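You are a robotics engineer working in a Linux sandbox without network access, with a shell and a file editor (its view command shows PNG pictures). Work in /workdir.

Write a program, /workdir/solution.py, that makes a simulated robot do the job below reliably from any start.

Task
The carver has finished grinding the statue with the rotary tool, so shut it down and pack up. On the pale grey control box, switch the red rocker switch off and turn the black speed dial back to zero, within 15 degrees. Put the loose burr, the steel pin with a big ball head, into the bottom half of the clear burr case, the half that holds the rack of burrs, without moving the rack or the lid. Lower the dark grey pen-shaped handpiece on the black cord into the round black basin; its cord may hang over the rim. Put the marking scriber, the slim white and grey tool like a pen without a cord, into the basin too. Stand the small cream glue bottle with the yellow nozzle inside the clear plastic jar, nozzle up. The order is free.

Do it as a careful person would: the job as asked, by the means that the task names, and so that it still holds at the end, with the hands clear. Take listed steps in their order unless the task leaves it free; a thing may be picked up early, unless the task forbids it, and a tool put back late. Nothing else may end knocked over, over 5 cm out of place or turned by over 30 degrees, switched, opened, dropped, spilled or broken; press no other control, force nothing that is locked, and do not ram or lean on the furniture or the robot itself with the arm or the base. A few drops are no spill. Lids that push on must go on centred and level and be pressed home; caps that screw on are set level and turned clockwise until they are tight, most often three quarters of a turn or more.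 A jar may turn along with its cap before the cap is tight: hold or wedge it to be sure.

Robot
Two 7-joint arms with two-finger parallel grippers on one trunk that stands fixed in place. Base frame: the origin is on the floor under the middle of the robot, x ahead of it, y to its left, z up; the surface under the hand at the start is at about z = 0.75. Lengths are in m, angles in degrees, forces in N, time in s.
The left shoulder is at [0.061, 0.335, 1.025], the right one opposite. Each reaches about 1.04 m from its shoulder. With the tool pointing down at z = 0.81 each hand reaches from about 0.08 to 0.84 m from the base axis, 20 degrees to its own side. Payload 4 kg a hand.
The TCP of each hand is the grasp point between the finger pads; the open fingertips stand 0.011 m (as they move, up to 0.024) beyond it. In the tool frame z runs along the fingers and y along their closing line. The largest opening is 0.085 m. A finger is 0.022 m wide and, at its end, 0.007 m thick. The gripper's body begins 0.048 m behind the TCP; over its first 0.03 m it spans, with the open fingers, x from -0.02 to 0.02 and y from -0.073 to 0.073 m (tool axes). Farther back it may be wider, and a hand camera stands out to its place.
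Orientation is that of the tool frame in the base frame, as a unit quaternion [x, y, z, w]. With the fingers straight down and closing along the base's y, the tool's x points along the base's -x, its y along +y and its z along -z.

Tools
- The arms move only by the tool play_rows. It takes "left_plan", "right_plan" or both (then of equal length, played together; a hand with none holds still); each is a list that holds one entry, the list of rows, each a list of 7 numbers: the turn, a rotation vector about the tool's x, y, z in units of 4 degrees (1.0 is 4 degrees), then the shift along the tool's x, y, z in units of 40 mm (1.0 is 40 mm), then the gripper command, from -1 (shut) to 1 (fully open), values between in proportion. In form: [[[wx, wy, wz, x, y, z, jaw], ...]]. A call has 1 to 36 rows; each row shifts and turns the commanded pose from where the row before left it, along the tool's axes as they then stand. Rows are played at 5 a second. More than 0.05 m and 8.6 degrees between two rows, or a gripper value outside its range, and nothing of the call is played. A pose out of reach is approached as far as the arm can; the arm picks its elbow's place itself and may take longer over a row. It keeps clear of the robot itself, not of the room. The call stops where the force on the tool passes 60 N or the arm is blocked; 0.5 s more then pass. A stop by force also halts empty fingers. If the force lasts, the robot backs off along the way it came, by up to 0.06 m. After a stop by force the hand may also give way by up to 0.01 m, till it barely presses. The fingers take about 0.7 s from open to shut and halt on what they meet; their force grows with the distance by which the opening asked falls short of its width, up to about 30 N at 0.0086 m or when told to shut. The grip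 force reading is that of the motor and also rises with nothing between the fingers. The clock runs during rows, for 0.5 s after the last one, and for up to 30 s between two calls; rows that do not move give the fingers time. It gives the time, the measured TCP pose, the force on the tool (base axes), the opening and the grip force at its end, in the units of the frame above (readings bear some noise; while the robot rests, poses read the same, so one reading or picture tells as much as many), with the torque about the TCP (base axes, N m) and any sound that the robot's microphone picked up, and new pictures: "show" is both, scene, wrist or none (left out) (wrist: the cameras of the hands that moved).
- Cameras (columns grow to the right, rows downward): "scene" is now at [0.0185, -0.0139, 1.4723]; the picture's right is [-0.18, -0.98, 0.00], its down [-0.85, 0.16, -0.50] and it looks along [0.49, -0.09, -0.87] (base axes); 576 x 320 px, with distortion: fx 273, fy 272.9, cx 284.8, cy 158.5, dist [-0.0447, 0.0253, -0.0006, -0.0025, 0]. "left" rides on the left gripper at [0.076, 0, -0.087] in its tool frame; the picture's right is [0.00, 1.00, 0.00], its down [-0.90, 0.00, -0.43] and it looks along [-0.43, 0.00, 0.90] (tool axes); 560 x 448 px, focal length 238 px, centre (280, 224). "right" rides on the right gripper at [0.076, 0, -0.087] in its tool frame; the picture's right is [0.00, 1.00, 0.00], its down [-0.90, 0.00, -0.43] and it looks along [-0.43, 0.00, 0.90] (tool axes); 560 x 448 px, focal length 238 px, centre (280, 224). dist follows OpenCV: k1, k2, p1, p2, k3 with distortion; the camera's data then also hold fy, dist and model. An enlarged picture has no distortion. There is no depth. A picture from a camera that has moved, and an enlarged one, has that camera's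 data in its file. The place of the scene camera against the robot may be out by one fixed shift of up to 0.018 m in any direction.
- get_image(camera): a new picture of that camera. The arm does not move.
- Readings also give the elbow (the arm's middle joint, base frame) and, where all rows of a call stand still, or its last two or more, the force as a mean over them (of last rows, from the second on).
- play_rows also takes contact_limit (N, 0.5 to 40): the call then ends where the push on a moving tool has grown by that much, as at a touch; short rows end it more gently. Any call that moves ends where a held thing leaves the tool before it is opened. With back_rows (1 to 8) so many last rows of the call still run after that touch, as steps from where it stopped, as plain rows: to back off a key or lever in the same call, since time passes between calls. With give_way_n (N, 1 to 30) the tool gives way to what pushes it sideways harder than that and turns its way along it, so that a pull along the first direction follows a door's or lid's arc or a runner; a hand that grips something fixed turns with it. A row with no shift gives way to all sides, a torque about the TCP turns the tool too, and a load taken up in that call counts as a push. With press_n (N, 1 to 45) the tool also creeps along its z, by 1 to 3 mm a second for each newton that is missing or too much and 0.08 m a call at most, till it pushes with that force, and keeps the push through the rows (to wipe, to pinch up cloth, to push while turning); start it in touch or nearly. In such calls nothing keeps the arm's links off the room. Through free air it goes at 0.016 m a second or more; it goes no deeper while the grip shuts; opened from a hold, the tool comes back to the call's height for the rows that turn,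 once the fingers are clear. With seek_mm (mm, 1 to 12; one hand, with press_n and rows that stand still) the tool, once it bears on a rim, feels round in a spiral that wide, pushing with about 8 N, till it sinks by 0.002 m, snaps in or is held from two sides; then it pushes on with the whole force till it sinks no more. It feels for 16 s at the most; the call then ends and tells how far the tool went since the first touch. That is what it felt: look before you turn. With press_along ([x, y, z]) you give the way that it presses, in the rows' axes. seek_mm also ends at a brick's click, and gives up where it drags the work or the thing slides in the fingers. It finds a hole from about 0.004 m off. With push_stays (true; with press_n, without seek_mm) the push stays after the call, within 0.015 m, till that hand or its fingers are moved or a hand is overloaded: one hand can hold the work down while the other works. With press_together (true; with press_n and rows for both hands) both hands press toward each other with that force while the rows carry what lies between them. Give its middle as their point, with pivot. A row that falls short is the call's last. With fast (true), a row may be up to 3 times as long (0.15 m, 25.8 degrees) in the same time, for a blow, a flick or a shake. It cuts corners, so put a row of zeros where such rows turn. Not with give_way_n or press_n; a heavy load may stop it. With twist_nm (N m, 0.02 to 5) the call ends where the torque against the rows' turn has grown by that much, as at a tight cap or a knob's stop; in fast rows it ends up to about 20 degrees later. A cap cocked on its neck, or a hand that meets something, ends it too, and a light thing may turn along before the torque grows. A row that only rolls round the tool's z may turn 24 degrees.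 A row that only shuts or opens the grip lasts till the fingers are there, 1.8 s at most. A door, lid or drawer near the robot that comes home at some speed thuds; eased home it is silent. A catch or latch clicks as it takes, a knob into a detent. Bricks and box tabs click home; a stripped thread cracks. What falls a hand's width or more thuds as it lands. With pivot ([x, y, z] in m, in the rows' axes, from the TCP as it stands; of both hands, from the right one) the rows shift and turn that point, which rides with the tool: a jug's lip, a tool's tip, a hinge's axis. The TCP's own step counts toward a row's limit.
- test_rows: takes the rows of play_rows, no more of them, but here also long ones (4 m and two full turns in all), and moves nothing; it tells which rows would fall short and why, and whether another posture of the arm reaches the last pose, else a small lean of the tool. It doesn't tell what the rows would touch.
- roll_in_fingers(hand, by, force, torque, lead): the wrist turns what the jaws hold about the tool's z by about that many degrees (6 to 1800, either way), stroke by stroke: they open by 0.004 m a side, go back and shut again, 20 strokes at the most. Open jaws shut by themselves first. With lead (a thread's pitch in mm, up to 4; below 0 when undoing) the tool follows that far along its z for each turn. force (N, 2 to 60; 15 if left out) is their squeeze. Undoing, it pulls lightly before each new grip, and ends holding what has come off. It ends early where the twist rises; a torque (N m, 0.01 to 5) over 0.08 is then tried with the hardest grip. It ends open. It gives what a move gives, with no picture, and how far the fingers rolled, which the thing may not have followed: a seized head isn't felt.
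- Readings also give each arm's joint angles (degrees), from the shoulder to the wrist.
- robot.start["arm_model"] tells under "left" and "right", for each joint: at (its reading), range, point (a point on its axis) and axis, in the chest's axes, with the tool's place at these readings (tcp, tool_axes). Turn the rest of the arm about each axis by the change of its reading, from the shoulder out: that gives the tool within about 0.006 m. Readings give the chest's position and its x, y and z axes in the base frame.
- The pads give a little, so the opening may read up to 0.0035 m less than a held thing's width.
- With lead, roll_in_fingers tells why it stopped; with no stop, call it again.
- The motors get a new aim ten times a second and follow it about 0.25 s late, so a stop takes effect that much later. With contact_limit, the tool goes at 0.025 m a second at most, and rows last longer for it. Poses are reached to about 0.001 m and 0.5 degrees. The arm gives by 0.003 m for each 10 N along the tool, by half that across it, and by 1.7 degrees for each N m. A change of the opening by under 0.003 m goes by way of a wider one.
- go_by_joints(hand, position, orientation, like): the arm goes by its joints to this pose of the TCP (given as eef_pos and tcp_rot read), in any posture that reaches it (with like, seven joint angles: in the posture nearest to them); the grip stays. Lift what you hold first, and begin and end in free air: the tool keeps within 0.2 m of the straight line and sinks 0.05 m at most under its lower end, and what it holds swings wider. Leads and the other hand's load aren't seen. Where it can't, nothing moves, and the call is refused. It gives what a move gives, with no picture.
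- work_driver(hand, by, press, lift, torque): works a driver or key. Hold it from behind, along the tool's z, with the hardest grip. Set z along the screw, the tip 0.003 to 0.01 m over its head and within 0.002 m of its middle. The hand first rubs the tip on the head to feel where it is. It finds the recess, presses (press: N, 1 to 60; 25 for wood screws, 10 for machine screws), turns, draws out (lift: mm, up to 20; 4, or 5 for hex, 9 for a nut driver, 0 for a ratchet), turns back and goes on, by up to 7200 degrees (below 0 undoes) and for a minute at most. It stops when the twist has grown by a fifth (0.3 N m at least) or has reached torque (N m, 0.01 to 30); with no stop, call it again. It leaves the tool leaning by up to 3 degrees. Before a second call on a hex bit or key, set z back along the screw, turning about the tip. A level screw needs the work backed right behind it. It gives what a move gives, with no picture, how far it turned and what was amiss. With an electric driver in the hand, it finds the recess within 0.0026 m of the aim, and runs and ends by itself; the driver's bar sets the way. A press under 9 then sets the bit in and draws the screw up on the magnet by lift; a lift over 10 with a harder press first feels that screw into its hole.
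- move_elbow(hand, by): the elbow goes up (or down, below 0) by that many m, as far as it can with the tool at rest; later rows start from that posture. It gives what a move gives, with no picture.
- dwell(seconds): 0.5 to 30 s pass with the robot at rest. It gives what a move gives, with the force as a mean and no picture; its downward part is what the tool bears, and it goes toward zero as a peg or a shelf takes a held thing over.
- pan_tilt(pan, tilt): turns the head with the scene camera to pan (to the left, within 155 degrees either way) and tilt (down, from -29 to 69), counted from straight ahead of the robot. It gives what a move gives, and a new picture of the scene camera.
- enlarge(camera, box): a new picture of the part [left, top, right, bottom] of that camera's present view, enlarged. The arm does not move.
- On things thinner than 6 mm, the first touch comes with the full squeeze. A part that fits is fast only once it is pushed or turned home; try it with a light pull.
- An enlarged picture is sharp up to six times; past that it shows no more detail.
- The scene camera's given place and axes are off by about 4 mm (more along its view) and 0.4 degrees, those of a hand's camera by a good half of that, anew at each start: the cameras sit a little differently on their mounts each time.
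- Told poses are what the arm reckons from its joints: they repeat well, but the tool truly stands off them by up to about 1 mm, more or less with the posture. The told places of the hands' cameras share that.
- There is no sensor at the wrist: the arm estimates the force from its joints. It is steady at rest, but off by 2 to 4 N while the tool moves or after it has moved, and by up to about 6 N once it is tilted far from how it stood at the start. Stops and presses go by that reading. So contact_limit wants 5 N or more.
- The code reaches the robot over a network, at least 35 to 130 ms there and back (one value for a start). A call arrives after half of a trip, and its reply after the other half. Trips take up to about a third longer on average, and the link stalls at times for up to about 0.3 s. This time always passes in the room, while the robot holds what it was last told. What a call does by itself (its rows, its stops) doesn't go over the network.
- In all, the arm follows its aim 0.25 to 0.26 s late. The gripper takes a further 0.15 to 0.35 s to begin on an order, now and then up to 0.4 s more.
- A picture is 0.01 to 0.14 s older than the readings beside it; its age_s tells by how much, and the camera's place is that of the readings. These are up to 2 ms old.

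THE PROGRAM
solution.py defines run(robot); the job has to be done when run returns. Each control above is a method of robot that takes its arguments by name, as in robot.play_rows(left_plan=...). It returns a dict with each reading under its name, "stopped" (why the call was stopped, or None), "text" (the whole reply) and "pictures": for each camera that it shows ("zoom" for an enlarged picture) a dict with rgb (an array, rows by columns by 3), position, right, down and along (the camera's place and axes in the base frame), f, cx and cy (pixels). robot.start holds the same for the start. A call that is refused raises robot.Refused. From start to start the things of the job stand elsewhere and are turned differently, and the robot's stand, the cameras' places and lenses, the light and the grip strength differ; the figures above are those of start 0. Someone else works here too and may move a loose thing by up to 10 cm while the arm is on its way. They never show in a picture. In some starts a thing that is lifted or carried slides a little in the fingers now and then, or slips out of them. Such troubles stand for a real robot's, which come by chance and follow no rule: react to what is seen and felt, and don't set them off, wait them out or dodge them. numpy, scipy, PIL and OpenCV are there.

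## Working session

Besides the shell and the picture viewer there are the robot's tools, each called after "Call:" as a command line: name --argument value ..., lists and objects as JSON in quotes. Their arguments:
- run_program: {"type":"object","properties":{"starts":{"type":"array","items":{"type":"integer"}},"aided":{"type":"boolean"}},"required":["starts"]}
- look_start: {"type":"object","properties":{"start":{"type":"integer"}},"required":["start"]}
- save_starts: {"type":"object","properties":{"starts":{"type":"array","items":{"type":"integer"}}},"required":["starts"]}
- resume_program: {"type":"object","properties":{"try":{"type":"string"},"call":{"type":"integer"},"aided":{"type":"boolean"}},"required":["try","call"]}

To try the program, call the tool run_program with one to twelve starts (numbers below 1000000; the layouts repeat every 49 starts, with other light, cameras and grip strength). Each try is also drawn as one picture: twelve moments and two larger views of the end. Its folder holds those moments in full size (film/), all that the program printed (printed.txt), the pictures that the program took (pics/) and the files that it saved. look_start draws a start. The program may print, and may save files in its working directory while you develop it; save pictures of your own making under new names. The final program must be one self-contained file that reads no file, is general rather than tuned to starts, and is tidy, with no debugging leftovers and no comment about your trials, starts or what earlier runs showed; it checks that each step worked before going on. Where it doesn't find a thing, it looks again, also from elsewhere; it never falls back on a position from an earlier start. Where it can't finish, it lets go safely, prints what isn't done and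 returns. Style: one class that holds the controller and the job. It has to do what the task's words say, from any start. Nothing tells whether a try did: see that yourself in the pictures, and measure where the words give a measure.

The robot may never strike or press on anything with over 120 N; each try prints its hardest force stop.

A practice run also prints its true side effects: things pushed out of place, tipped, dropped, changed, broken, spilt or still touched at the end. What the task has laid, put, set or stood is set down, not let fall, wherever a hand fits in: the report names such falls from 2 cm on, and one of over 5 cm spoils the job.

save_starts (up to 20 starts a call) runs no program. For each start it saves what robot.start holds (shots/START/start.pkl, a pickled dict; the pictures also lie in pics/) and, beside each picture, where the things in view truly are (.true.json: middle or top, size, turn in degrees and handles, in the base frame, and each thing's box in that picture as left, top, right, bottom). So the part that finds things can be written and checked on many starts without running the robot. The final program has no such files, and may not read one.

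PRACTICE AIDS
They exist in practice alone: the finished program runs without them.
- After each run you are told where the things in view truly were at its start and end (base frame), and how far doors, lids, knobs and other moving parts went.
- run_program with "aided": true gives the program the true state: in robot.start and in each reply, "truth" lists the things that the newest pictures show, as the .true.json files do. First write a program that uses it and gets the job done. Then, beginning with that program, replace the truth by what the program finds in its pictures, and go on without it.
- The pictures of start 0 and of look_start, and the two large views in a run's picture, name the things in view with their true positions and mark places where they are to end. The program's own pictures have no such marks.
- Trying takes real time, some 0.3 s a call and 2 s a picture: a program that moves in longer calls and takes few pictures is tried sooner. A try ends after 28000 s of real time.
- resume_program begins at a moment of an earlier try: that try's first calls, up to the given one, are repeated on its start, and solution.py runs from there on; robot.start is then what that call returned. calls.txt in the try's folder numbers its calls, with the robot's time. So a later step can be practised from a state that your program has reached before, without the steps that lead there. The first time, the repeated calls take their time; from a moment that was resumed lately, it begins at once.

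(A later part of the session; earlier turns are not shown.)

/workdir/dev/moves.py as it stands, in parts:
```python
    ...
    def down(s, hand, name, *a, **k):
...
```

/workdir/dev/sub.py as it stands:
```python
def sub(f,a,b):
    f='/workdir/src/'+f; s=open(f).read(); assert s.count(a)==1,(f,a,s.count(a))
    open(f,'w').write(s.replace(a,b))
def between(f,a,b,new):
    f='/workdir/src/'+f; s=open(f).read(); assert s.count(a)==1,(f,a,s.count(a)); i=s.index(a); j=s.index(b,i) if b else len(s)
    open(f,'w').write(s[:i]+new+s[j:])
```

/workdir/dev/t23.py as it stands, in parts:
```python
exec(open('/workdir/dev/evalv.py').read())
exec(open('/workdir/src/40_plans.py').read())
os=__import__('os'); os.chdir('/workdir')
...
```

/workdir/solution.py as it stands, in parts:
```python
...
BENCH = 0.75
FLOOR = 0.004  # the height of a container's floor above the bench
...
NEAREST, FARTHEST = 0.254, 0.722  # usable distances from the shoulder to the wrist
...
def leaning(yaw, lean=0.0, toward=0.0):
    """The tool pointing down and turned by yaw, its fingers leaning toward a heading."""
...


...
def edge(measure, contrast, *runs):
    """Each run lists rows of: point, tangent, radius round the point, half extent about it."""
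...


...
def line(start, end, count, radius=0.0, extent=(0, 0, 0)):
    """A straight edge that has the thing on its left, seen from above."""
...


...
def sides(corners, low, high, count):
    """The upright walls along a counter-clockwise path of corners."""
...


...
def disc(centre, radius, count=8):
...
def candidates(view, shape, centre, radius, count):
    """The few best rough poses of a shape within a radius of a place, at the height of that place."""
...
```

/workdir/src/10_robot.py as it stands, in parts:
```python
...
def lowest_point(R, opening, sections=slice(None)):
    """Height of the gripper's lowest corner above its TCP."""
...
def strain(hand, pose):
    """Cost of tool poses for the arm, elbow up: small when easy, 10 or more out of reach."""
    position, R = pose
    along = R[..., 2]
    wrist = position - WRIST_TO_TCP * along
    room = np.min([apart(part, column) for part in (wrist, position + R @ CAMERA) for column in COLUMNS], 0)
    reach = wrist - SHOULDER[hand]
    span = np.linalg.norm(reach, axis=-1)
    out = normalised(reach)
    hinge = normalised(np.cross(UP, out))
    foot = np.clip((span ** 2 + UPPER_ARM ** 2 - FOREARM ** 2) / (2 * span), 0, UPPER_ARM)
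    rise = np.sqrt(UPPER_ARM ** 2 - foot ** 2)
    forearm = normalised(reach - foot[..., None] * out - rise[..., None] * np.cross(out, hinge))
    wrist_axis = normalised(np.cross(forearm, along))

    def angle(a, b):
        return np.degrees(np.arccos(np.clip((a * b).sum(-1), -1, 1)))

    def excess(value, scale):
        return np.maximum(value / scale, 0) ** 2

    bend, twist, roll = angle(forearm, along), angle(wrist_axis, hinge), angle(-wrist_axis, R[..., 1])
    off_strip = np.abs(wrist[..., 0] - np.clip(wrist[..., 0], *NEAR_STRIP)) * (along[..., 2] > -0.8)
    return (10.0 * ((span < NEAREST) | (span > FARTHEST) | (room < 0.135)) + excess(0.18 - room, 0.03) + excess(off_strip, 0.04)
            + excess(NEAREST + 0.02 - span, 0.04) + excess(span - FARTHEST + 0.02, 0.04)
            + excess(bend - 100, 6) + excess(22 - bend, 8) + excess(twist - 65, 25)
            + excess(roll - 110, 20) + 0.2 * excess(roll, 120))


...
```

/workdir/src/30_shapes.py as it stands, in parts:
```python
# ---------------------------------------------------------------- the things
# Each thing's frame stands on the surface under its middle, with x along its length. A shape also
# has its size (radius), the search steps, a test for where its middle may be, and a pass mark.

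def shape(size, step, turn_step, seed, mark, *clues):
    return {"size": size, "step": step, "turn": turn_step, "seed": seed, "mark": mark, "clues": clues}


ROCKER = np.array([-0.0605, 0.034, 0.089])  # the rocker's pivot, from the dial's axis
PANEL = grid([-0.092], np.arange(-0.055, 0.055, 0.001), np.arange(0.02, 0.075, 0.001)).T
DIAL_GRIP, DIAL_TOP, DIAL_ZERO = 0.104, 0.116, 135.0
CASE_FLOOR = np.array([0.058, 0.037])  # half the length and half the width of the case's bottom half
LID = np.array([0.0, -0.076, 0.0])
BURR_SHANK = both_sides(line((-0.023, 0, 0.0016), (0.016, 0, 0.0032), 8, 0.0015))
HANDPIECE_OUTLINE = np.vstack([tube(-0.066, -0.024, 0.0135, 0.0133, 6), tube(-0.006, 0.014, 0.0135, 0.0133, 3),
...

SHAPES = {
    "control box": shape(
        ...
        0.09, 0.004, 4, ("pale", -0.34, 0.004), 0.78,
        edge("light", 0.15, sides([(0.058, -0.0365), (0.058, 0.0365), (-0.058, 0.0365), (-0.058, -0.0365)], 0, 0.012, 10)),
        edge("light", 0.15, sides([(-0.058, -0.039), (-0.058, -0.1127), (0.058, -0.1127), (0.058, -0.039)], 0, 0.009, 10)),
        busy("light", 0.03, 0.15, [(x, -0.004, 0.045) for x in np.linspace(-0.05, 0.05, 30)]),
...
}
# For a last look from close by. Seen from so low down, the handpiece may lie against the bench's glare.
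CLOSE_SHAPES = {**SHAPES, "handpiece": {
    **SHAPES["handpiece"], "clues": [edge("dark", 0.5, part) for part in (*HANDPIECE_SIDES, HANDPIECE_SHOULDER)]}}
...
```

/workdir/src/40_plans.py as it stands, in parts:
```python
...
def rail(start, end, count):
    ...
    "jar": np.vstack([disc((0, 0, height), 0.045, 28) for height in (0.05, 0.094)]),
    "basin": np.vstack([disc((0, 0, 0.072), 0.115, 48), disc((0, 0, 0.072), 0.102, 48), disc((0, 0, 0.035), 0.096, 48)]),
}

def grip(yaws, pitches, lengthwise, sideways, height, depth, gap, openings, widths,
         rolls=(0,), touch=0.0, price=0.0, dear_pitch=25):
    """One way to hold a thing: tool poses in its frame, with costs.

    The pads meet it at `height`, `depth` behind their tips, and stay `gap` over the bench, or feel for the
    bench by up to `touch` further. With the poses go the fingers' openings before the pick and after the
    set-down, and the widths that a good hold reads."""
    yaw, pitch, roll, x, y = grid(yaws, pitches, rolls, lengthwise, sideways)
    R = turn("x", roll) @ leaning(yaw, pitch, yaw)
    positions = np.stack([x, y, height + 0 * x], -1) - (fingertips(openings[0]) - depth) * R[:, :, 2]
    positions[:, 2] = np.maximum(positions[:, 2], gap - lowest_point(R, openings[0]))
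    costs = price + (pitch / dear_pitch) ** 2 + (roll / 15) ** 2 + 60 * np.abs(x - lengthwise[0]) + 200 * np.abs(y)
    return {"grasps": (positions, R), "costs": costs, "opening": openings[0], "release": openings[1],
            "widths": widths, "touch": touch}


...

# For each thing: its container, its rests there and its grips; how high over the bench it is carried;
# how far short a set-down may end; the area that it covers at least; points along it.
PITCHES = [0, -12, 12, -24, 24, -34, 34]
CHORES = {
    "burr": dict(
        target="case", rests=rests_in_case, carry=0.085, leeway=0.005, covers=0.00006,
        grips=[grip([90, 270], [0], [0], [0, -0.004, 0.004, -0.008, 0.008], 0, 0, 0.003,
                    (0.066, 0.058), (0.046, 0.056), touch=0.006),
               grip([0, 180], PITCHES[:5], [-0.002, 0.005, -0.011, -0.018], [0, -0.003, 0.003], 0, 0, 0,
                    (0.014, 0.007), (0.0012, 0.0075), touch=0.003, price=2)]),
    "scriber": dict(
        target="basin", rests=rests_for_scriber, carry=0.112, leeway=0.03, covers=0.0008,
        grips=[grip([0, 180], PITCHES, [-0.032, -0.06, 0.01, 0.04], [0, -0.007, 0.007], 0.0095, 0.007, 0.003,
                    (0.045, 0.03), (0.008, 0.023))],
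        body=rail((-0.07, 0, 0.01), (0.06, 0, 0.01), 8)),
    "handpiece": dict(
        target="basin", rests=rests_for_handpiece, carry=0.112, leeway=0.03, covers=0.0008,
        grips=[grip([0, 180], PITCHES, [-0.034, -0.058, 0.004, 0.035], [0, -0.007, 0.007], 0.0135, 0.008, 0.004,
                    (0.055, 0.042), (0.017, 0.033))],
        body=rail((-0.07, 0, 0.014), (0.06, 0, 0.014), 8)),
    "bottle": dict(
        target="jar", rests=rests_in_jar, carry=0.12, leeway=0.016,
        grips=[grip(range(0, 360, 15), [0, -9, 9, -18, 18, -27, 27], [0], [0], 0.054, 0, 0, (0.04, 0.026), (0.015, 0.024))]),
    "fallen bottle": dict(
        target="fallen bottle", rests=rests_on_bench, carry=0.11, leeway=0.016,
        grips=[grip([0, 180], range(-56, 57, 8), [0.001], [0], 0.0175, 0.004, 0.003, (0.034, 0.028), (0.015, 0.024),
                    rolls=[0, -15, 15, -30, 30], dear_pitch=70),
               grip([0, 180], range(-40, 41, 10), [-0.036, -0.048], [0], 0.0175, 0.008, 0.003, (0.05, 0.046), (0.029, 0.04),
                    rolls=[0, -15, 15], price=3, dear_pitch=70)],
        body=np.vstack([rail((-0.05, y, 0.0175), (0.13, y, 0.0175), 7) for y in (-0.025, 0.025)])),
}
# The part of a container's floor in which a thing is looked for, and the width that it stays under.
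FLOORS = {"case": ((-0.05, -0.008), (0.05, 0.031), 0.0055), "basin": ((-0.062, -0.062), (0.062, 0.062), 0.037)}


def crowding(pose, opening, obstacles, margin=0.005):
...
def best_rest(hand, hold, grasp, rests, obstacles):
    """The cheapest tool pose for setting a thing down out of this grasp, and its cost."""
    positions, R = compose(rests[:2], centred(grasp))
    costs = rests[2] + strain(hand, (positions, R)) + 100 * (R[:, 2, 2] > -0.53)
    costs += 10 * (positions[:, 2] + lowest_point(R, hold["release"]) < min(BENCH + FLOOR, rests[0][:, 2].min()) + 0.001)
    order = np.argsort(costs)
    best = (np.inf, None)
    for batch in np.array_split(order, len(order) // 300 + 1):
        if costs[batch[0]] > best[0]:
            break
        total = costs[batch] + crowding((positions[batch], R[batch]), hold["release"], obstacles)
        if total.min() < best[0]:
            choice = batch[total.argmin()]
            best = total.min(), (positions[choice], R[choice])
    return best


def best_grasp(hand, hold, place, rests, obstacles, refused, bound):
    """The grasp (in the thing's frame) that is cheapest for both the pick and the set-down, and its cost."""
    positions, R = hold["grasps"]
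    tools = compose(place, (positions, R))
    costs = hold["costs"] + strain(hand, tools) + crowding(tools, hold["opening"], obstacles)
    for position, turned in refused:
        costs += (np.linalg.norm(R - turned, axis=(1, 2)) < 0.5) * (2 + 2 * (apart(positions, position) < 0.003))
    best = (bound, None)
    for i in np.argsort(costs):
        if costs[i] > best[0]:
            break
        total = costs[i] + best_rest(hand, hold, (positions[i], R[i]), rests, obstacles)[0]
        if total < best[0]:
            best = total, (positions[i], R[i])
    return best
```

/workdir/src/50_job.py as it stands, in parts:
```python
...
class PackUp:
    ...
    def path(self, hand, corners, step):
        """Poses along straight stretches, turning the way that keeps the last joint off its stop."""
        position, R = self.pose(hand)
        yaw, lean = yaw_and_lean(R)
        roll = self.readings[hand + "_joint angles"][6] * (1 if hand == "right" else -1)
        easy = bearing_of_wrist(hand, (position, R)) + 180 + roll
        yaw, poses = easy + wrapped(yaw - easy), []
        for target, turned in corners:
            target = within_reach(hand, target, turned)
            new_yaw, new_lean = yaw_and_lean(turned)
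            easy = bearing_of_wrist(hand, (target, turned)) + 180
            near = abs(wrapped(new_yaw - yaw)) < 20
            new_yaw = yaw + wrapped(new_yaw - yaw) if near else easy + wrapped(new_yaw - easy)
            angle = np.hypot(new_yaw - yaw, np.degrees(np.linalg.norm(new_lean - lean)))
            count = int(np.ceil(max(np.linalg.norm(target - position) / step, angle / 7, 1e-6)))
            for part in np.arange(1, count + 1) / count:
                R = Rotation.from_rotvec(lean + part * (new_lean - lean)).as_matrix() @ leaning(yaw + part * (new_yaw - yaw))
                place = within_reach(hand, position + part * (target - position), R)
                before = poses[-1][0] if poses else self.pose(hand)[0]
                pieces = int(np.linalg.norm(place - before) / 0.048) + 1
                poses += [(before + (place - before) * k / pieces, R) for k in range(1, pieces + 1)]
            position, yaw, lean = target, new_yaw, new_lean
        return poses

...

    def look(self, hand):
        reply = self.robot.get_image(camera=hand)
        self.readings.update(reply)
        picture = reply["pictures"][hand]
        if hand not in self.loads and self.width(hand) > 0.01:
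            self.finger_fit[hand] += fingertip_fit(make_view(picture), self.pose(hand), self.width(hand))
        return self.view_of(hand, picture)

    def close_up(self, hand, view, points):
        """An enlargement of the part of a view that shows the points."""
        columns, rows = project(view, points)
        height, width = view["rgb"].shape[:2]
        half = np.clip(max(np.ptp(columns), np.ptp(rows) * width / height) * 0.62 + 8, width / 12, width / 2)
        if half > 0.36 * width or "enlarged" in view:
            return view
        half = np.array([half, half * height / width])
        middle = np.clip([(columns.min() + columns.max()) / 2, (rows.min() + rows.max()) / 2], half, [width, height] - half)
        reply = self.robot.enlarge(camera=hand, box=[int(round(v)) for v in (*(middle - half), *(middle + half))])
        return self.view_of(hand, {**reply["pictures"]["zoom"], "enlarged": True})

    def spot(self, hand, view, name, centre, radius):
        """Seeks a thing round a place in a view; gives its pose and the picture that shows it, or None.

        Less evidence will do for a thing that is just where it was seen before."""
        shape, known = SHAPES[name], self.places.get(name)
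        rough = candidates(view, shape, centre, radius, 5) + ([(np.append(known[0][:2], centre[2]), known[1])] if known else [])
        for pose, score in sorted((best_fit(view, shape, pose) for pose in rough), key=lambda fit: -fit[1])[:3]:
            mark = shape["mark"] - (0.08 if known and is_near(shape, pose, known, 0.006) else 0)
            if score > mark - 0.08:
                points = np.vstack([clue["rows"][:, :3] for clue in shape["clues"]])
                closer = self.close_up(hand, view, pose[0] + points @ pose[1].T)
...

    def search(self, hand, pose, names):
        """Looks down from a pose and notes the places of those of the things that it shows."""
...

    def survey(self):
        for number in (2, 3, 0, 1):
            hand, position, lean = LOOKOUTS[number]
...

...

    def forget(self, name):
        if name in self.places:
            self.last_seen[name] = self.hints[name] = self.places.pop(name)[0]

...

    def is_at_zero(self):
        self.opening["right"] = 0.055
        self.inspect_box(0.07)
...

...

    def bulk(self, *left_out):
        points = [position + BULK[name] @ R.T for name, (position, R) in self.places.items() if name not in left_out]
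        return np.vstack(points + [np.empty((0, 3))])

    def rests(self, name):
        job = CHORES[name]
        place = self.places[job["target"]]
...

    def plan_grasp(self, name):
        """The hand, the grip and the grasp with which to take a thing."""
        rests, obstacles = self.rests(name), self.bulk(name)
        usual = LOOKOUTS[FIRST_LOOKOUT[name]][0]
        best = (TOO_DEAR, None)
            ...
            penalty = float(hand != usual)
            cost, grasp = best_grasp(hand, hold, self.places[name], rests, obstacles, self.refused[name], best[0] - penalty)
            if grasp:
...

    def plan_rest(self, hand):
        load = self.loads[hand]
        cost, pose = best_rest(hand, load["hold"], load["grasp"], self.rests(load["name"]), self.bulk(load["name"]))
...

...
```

```bash
cd /workdir; cp solution.py /tmp/before.py; rm -rf src_018; cp -r src src_018; cd dev; python3 - <<'E'
from sub import *
import re
sub('10_robot.py','''    return (10.0 * ((span < NEAREST) | (span > FARTHEST) | (room < 0.135)) + excess(0.18 - room, 0.03) + excess(off_strip, 0.04)
''','''    out_of_reach = (span < NEAREST) | (span > FARTHEST) | (room < 0.135)
    return (10.0 * out_of_reach + excess(0.18 - room, 0.03) + excess(off_strip, 0.04)
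''')
# shapes as plain dicts
f='/workdir/src/30_shapes.py'; s=open(f).read()
s=s.replace('''def shape(size, step, turn_step, seed, mark, *clues):
    return {"size": size, "step": step, "turn": turn_step, "seed": seed, "mark": mark, "clues": clues}


''','')
s=s.replace('''# Each thing's frame stands on the surface under its middle, with x along its length. A shape also
# has its size (radius), the search steps, a test for where its middle may be, and a pass mark.
''','''# Each thing's frame stands on the surface under its middle, with x along its length. With its clues
# go its size (a radius), the search steps in place and in turn, a seed (a measure that exceeds a
# level at a height over its middle) and the mark that a match has to pass.
''')
i=s.index('SHAPES = {'); j=s.index('}\n# For a last')
body=s[i:j]
body=re.sub(r'shape\(\n        ([\d.]+), ([\d.]+), (\d+), (\(.*?\)), ([\d.]+),\n',r'dict(size=\1, step=\2, turn=\3, seed=\4, mark=\5, clues=[\n',body)
body=re.sub(r'\),\n(    "|$)',r']),\n\1',body)
s=s[:i]+body+s[j:]
open(f,'w').write(s)
sub('30_shapes.py','''        edge("pale", 0.15, sides([(-0.089, -0.067), (0.0545, -0.067), (0.0545, 0.067), (-0.089, 0.067)], 0.084, 0.084, 8))]),''','''        edge("pale", 0.15, sides(BOX_TOP, 0.084, 0.084, 8))]),''')
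sub('30_shapes.py','''sides([(0.058, -0.0365), (0.058, 0.0365), (-0.058, 0.0365), (-0.058, -0.0365)], 0, 0.012, 10)''','''sides(CASE_WALLS, 0, 0.012, 10)''')
sub('30_shapes.py','''sides([(-0.058, -0.039), (-0.058, -0.1127), (0.058, -0.1127), (0.058, -0.039)], 0, 0.009, 10)''','''sides(LID_WALLS, 0, 0.009, 10)''')
sub('30_shapes.py','''ROCKER = np''','''BOX_TOP = [(-0.089, -0.067), (0.0545, -0.067), (0.0545, 0.067), (-0.089, 0.067)]
ROCKER = np''')
sub('30_shapes.py','''CASE_FLOOR = np''','''CASE_WALLS = [(0.058, -0.0365), (0.058, 0.0365), (-0.058, 0.0365), (-0.058, -0.0365)]
LID_WALLS = [(-0.058, -0.039), (-0.058, -0.1127), (0.058, -0.1127), (0.058, -0.039)]
CASE_FLOOR = np''')
sub('30_shapes.py','''LID = np.array([0.0, -0.076, 0.0])
''','''LID = np.array([0.0, -0.076, 0.0])  # the open lid's middle
''')
sub('40_plans.py','''    "basin": np.vstack([disc((0, 0, 0.072), 0.115, 48), disc((0, 0, 0.072), 0.102, 48), disc((0, 0, 0.035), 0.096, 48)]),''','''    "basin": np.vstack([disc((0, 0, z), radius, 48) for z, radius in ((0.072, 0.115), (0.072, 0.102), (0.035, 0.096))]),''')
between('40_plans.py','''# For each thing: its container''','''# The part of a container's floor''','''PITCHES = [0, -12, 12, -24, 24, -34, 34]
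# For each thing: its container, its rests there and its grips; how high over the bench it is carried;
# how far short a set-down may end; the area that it covers at least; points along it.
CHORES = {
    "burr": dict(
        target="case", rests=rests_in_case, carry=0.085, leeway=0.005, covers=0.00006,
        grips=[grip(yaws=[90, 270], pitches=[0], lengthwise=[0], sideways=[0, -0.004, 0.004, -0.008, 0.008],
                    gap=0.003, touch=0.006, openings=(0.066, 0.058), widths=(0.046, 0.056)),
               grip(pitches=PITCHES[:5], lengthwise=[-0.002, 0.005, -0.011, -0.018], sideways=[0, -0.003, 0.003],
                    touch=0.003, openings=(0.014, 0.007), widths=(0.0012, 0.0075), price=2)]),
    "scriber": dict(
        target="basin", rests=rests_for_scriber, carry=0.112, leeway=0.03, covers=0.0008,
        grips=[grip(pitches=PITCHES, lengthwise=[-0.032, -0.06, 0.01, 0.04], sideways=[0, -0.007, 0.007],
                    height=0.0095, depth=0.007, gap=0.003, openings=(0.045, 0.03), widths=(0.008, 0.023))],
        body=rail((-0.07, 0, 0.01), (0.06, 0, 0.01), 8)),
    "handpiece": dict(
        target="basin", rests=rests_for_handpiece, carry=0.112, leeway=0.03, covers=0.0008,
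        grips=[grip(pitches=PITCHES, lengthwise=[-0.034, -0.058, 0.004, 0.035], sideways=[0, -0.007, 0.007],
                    height=0.0135, depth=0.008, gap=0.004, openings=(0.055, 0.042), widths=(0.017, 0.033))],
        body=rail((-0.07, 0, 0.014), (0.06, 0, 0.014), 8)),
    "bottle": dict(
        target="jar", rests=rests_in_jar, carry=0.12, leeway=0.016,
        grips=[grip(yaws=range(0, 360, 15), pitches=[0, -9, 9, -18, 18, -27, 27], lengthwise=[0],
                    height=0.054, openings=(0.04, 0.026), widths=(0.015, 0.024))]),
    "fallen bottle": dict(
        target="fallen bottle", rests=rests_on_bench, carry=0.11, leeway=0.016,
        grips=[grip(pitches=range(-56, 57, 8), dear_pitch=70, rolls=[0, -15, 15, -30, 30], lengthwise=[0.001],
                    height=0.0175, depth=0.004, gap=0.003, openings=(0.034, 0.028), widths=(0.015, 0.024)),
               grip(pitches=range(-40, 41, 10), dear_pitch=70, rolls=[0, -15, 15], lengthwise=[-0.036, -0.048],
                    height=0.0175, depth=0.008, gap=0.003, openings=(0.05, 0.046), widths=(0.029, 0.04), price=3)],
        body=np.vstack([rail((-0.05, y, 0.0175), (0.13, y, 0.0175), 7) for y in (-0.025, 0.025)])),
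}
''')
sub('40_plans.py','''def grip(yaws, pitches, lengthwise, sideways, height, depth, gap, openings, widths,
         rolls=(0,), touch=0.0, price=0.0, dear_pitch=25):''','''def grip(pitches, lengthwise, openings, widths, yaws=(0, 180), rolls=(0,), sideways=(0,),
         height=0.0, depth=0.0, gap=0.0, touch=0.0, price=0.0, dear_pitch=25):''')
sub('40_plans.py','''    costs += 10 * (positions[:, 2] + lowest_point(R, hold["release"]) < min(BENCH + FLOOR, rests[0][:, 2].min()) + 0.001)
''','''    floor = min(BENCH + FLOOR, rests[0][:, 2].min())
    costs += 10 * (positions[:, 2] + lowest_point(R, hold["release"]) < floor + 0.001)
''')
sub('50_job.py','''                R = Rotation.from_rotvec(lean + part * (new_lean - lean)).as_matrix() @ leaning(yaw + part * (new_yaw - yaw))
''','''                tilt = Rotation.from_rotvec(lean + part * (new_lean - lean)).as_matrix()
                R = tilt @ leaning(yaw + part * (new_yaw - yaw))
''')
sub('50_job.py','''        middle = np.clip([(columns.min() + columns.max()) / 2, (rows.min() + rows.max()) / 2], half, [width, height] - half)
''','''        middle = [(columns.min() + columns.max()) / 2, (rows.min() + rows.max()) / 2]
        middle = np.clip(middle, half, [width, height] - half)
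''')
sub('50_job.py','''        rough = candidates(view, shape, centre, radius, 5) + ([(np.append(known[0][:2], centre[2]), known[1])] if known else [])
''','''        rough = candidates(view, shape, centre, radius, 5)
        if known:
            rough.append((np.append(known[0][:2], centre[2]), known[1]))
''')
sub('50_job.py','''        rests, obstacles = self.rests(name), self.bulk(name)
''','''        place, rests, obstacles = self.places[name], self.rests(name), self.bulk(name)
''')
sub('50_job.py','''best_grasp(hand, hold, self.places[name], rests,''','''best_grasp(hand, hold, place, rests,''')
# a few missing docstrings
for a,d in [('    def survey(self):\n','Takes a first look over the whole bench.'),
            ('    def is_at_zero(self):\n',"Reads the dial's setting from its white line."),
            ('    def bulk(self, *left_out):\n','Points on the tops of the known things, but for those named.'),
            ('    def rests(self, name):\n','Poses in which a thing may be set down, with costs.'),
            ('    def plan_rest(self, hand):\n',"The tool's pose for setting its load down."),
            ('    def look(self, hand):\n',"A new view from a hand's camera; empty fingers in it help to place the camera."),
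            ('    def forget(self, name):\n',"Gives up a thing's place, which stays as a hint for the next search.")]:
    sub('50_job.py',a,a+f'        """{d}"""\n')
E
cd ..; dev/build.sh; awk 'length>120{print FNR": "length": "$0}' solution.py; sed -n '/^# -* the things/,/^CLOSE_MARK/p' solution.py; python3 - <<'E'
import numpy as np
A={};B={}; exec(open('/tmp/before.py').read(),A); exec(open('/workdir/solution.py').read(),B)
def same(a,b,p):
    if isinstance(a,dict): assert a.keys()==b.keys(),p; [same(a[k],b[k],p+(k,)) for k in a]
    elif isinstance(a,(list,tuple)): assert len(a)==len(b),p; [same(x,y,p+(i,)) for i,(x,y) in enumerate(zip(a,b))]
    elif callable(a): assert a.__name__==b.__name__
    elif isinstance(a,np.ndarray): assert np.allclose(a,b),p
    else: assert a==b,p
for k in ('SHAPES','CLOSE_SHAPES','BULK','CHORES'): same(A[k],B[k],(k,))
print('tables unchanged')
E
```

```text
1294 lines
# ---------------------------------------------------------------- the things
# Each thing's frame stands on the surface under its middle, with x along its length. With its clues
# go its size (a radius), the search steps in place and in turn, a seed (a measure that exceeds a
# level at a height over its middle) and the mark that a match has to pass.

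BOX_TOP = [(-0.089, -0.067), (0.0545, -0.067), (0.0545, 0.067), (-0.089, 0.067)]
ROCKER = np.array([-0.0605, 0.034, 0.089])  # the rocker's pivot, from the dial's axis
PANEL = grid([-0.092], np.arange(-0.055, 0.055, 0.001), np.arange(0.02, 0.075, 0.001)).T
DIAL_GRIP, DIAL_TOP, DIAL_ZERO = 0.104, 0.116, 135.0
CASE_WALLS = [(0.058, -0.0365), (0.058, 0.0365), (-0.058, 0.0365), (-0.058, -0.0365)]
LID_WALLS = [(-0.058, -0.039), (-0.058, -0.1127), (0.058, -0.1127), (0.058, -0.039)]
CASE_FLOOR = np.array([0.058, 0.037])  # half the length and half the width of the case's bottom half
LID = np.array([0.0, -0.076, 0.0])  # the open lid's middle
BURR_SHANK = both_sides(line((-0.023, 0, 0.0016), (0.016, 0, 0.0032), 8, 0.0015))
HANDPIECE_OUTLINE = np.vstack([tube(-0.066, -0.024, 0.0135, 0.0133, 6), tube(-0.006, 0.014, 0.0135, 0.0133, 3),
                               tube(0.026, 0.068, 0.0135, (0.0112, 0.007), 6)])
HANDPIECE_SIDES = [HANDPIECE_OUTLINE[side * HANDPIECE_OUTLINE[:, 3] > 0] for side in (1, -1)]
HANDPIECE_SHOULDER = ring(np.array([-0.066, 0, 0.0135]), 0.0135, 36, 0.0134)[np.r_[13:16, 21:24]]

SHAPES = {
    "control box": dict(size=0.09, step=0.004, turn=4, seed=("pale", -0.2, 0.11), mark=0.68, clues=[
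        edge("dark", 0.4, ring(0.1035 * UP, 0.018, 20, 0.003, 0.005)),
        edge("red", 0.25, box(-0.0738, -0.0475, 0.0247, 0.0433, 0.088, 0.092, 4)),
        edge("pale", 0.15, sides(BOX_TOP, 0.084, 0.084, 8))]),
    "burr": dict(size=0.03, step=0.002, turn=6, seed=("pale", -0.3, 0.0025), mark=0.89, clues=[
        edge("light", 0.45, BURR_SHANK),
        edge("pale", 0.1, BURR_SHANK),
        edge("pale", 0.1, ring(np.array([0.0225, 0, 0.0035]), 0.0035, 12, 0.0034)[np.r_[0:5, 8:12]]),
        edge("light", 0.3, tube_end(-0.026, 0.0015, 0.0005)),
        lone("light", 0.3, [(x, 0, 0.0025) for x in (-0.018, -0.008, 0.002, 0.012)],
             [(x, y, 0.002) for x in (-0.032, 0.032) for y in np.linspace(-0.009, 0.009, 13)])]),
    "case": dict(size=0.09, step=0.004, turn=4, seed=("pale", -0.34, 0.004), mark=0.78, clues=[
        edge("light", 0.15, sides(CASE_WALLS, 0, 0.012, 10)),
        edge("light", 0.15, sides(LID_WALLS, 0, 0.009, 10)),
        busy("light", 0.03, 0.15, [(x, -0.004, 0.045) for x in np.linspace(-0.05, 0.05, 30)]),
        area("pale", -0.26, -0.16, [(x, -0.013, 0.018) for x in np.linspace(-0.045, 0.045, 10)])]),
    "handpiece": dict(size=0.09, step=0.004, turn=4, seed=("pale", -0.2, 0.0135), mark=0.65, clues=[
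        *[edge("pale", 0.15, side) for side in HANDPIECE_SIDES],
        edge("dark", 0.3, HANDPIECE_OUTLINE),
        edge("pale", 0.15, line((-0.076, 0.012, 0.0135), (-0.076, 0.007, 0.0135), 3),
             line((-0.076, -0.007, 0.0135), (-0.076, -0.012, 0.0135), 3), tube_end(0.08, 0.0135, 0.001))]),
    "scriber": dict(size=0.085, step=0.003, turn=3, seed=("pale", -0.2, 0.008), mark=0.65, clues=[
        edge("light", 0.5, both_sides(line((-0.012, 0, 0.008), (0.056, 0, 0.0055), 8, 0.005))),
        edge("pale", 0.15, tube(-0.072, -0.03, 0.0095, 0.0095, 6)),
        edge("pale", 0.15, tube_end(-0.078, 0.0095, 0.005)),
        edge("light", 0.3, line((-0.015, 0.003, 0.012), (-0.015, -0.003, 0.012), 3), tube_end(0.062, 0.0055, 0.003))]),
    "bottle": dict(size=0.05, step=0.002, turn=360, seed=("yellow", 0.25, 0.06), mark=0.6, clues=[
        area("pale", -0.26, -0.18, disc((0, 0, 0.06), 0.005)),
        edge("yellow", 0.2, ring(0.0565 * UP, 0.009, 24, 0, 0.0055)),
        edge("light", 0.3, ring(0.02 * UP, 0.0177, 24, 0, 0.019))]),
    "fallen bottle": dict(size=0.06, step=0.003, turn=6, seed=("yellow", 0.2, 0.0175), mark=0.6, clues=[
        edge("yellow", 0.2, tube(-0.003, 0.004, 0.0175, 0.009, 4), tube(0.014, 0.02, 0.0175, 0.0033, 3)),
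        edge("light", 0.3, tube(-0.052, -0.024, 0.0175, 0.0175, 6)),
        edge("light", 0.3, tube_end(-0.0565, 0.0175, 0.01))]),
    "jar": dict(size=0.06, step=0.002, turn=360, seed=("pale", -0.4, 0.094), mark=0.62, clues=[
        edge("light", 0.25, ring(0.0935 * UP, 0.0396, 36, 0.0013)),
        edge("light", 0.2, both_sides(ring(0.0935 * UP, 0.0396, 36, 0.0013))[36:]),
        edge("pale", 0.06, ring(0.0935 * UP, 0.0396, 36, 0.0013))]),
    "basin": dict(size=0.12, step=0.005, turn=360, seed=("pale", -0.3, 0.072), mark=0.6, clues=[
        area("pale", -0.22, -0.14, disc((0, 0, 0.072), 0.09, 12)),
        edge("dark", 0.4, ring(0.07 * UP, 0.1145, 48, 0, 0.002)),
        edge("pale", 0.12, ring(0.07 * UP, 0.1145, 48, 0, 0.002))]),
}
# For a last look from close by. Seen from so low down, the handpiece may lie against the bench's glare.
CLOSE_SHAPES = {**SHAPES, "handpiece": {
    **SHAPES["handpiece"], "clues": [edge("dark", 0.5, part) for part in (*HANDPIECE_SIDES, HANDPIECE_SHOULDER)]}}
CLOSE_MARK = 0.6
tables unchanged
```

```bash
cd /workdir && wc -l solution.py && python -c "import ast;ast.parse(open('solution.py').read())" && ls runs | tail -10 && grep -n "open(\|pickle\|debug\|truth" solution.py | head
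```

```text
1293 solution.py
017_start124
017_start125
017_start126
017_start127
018_start128
018_start129
018_start130
018_start131
018_start132
018_start133
```

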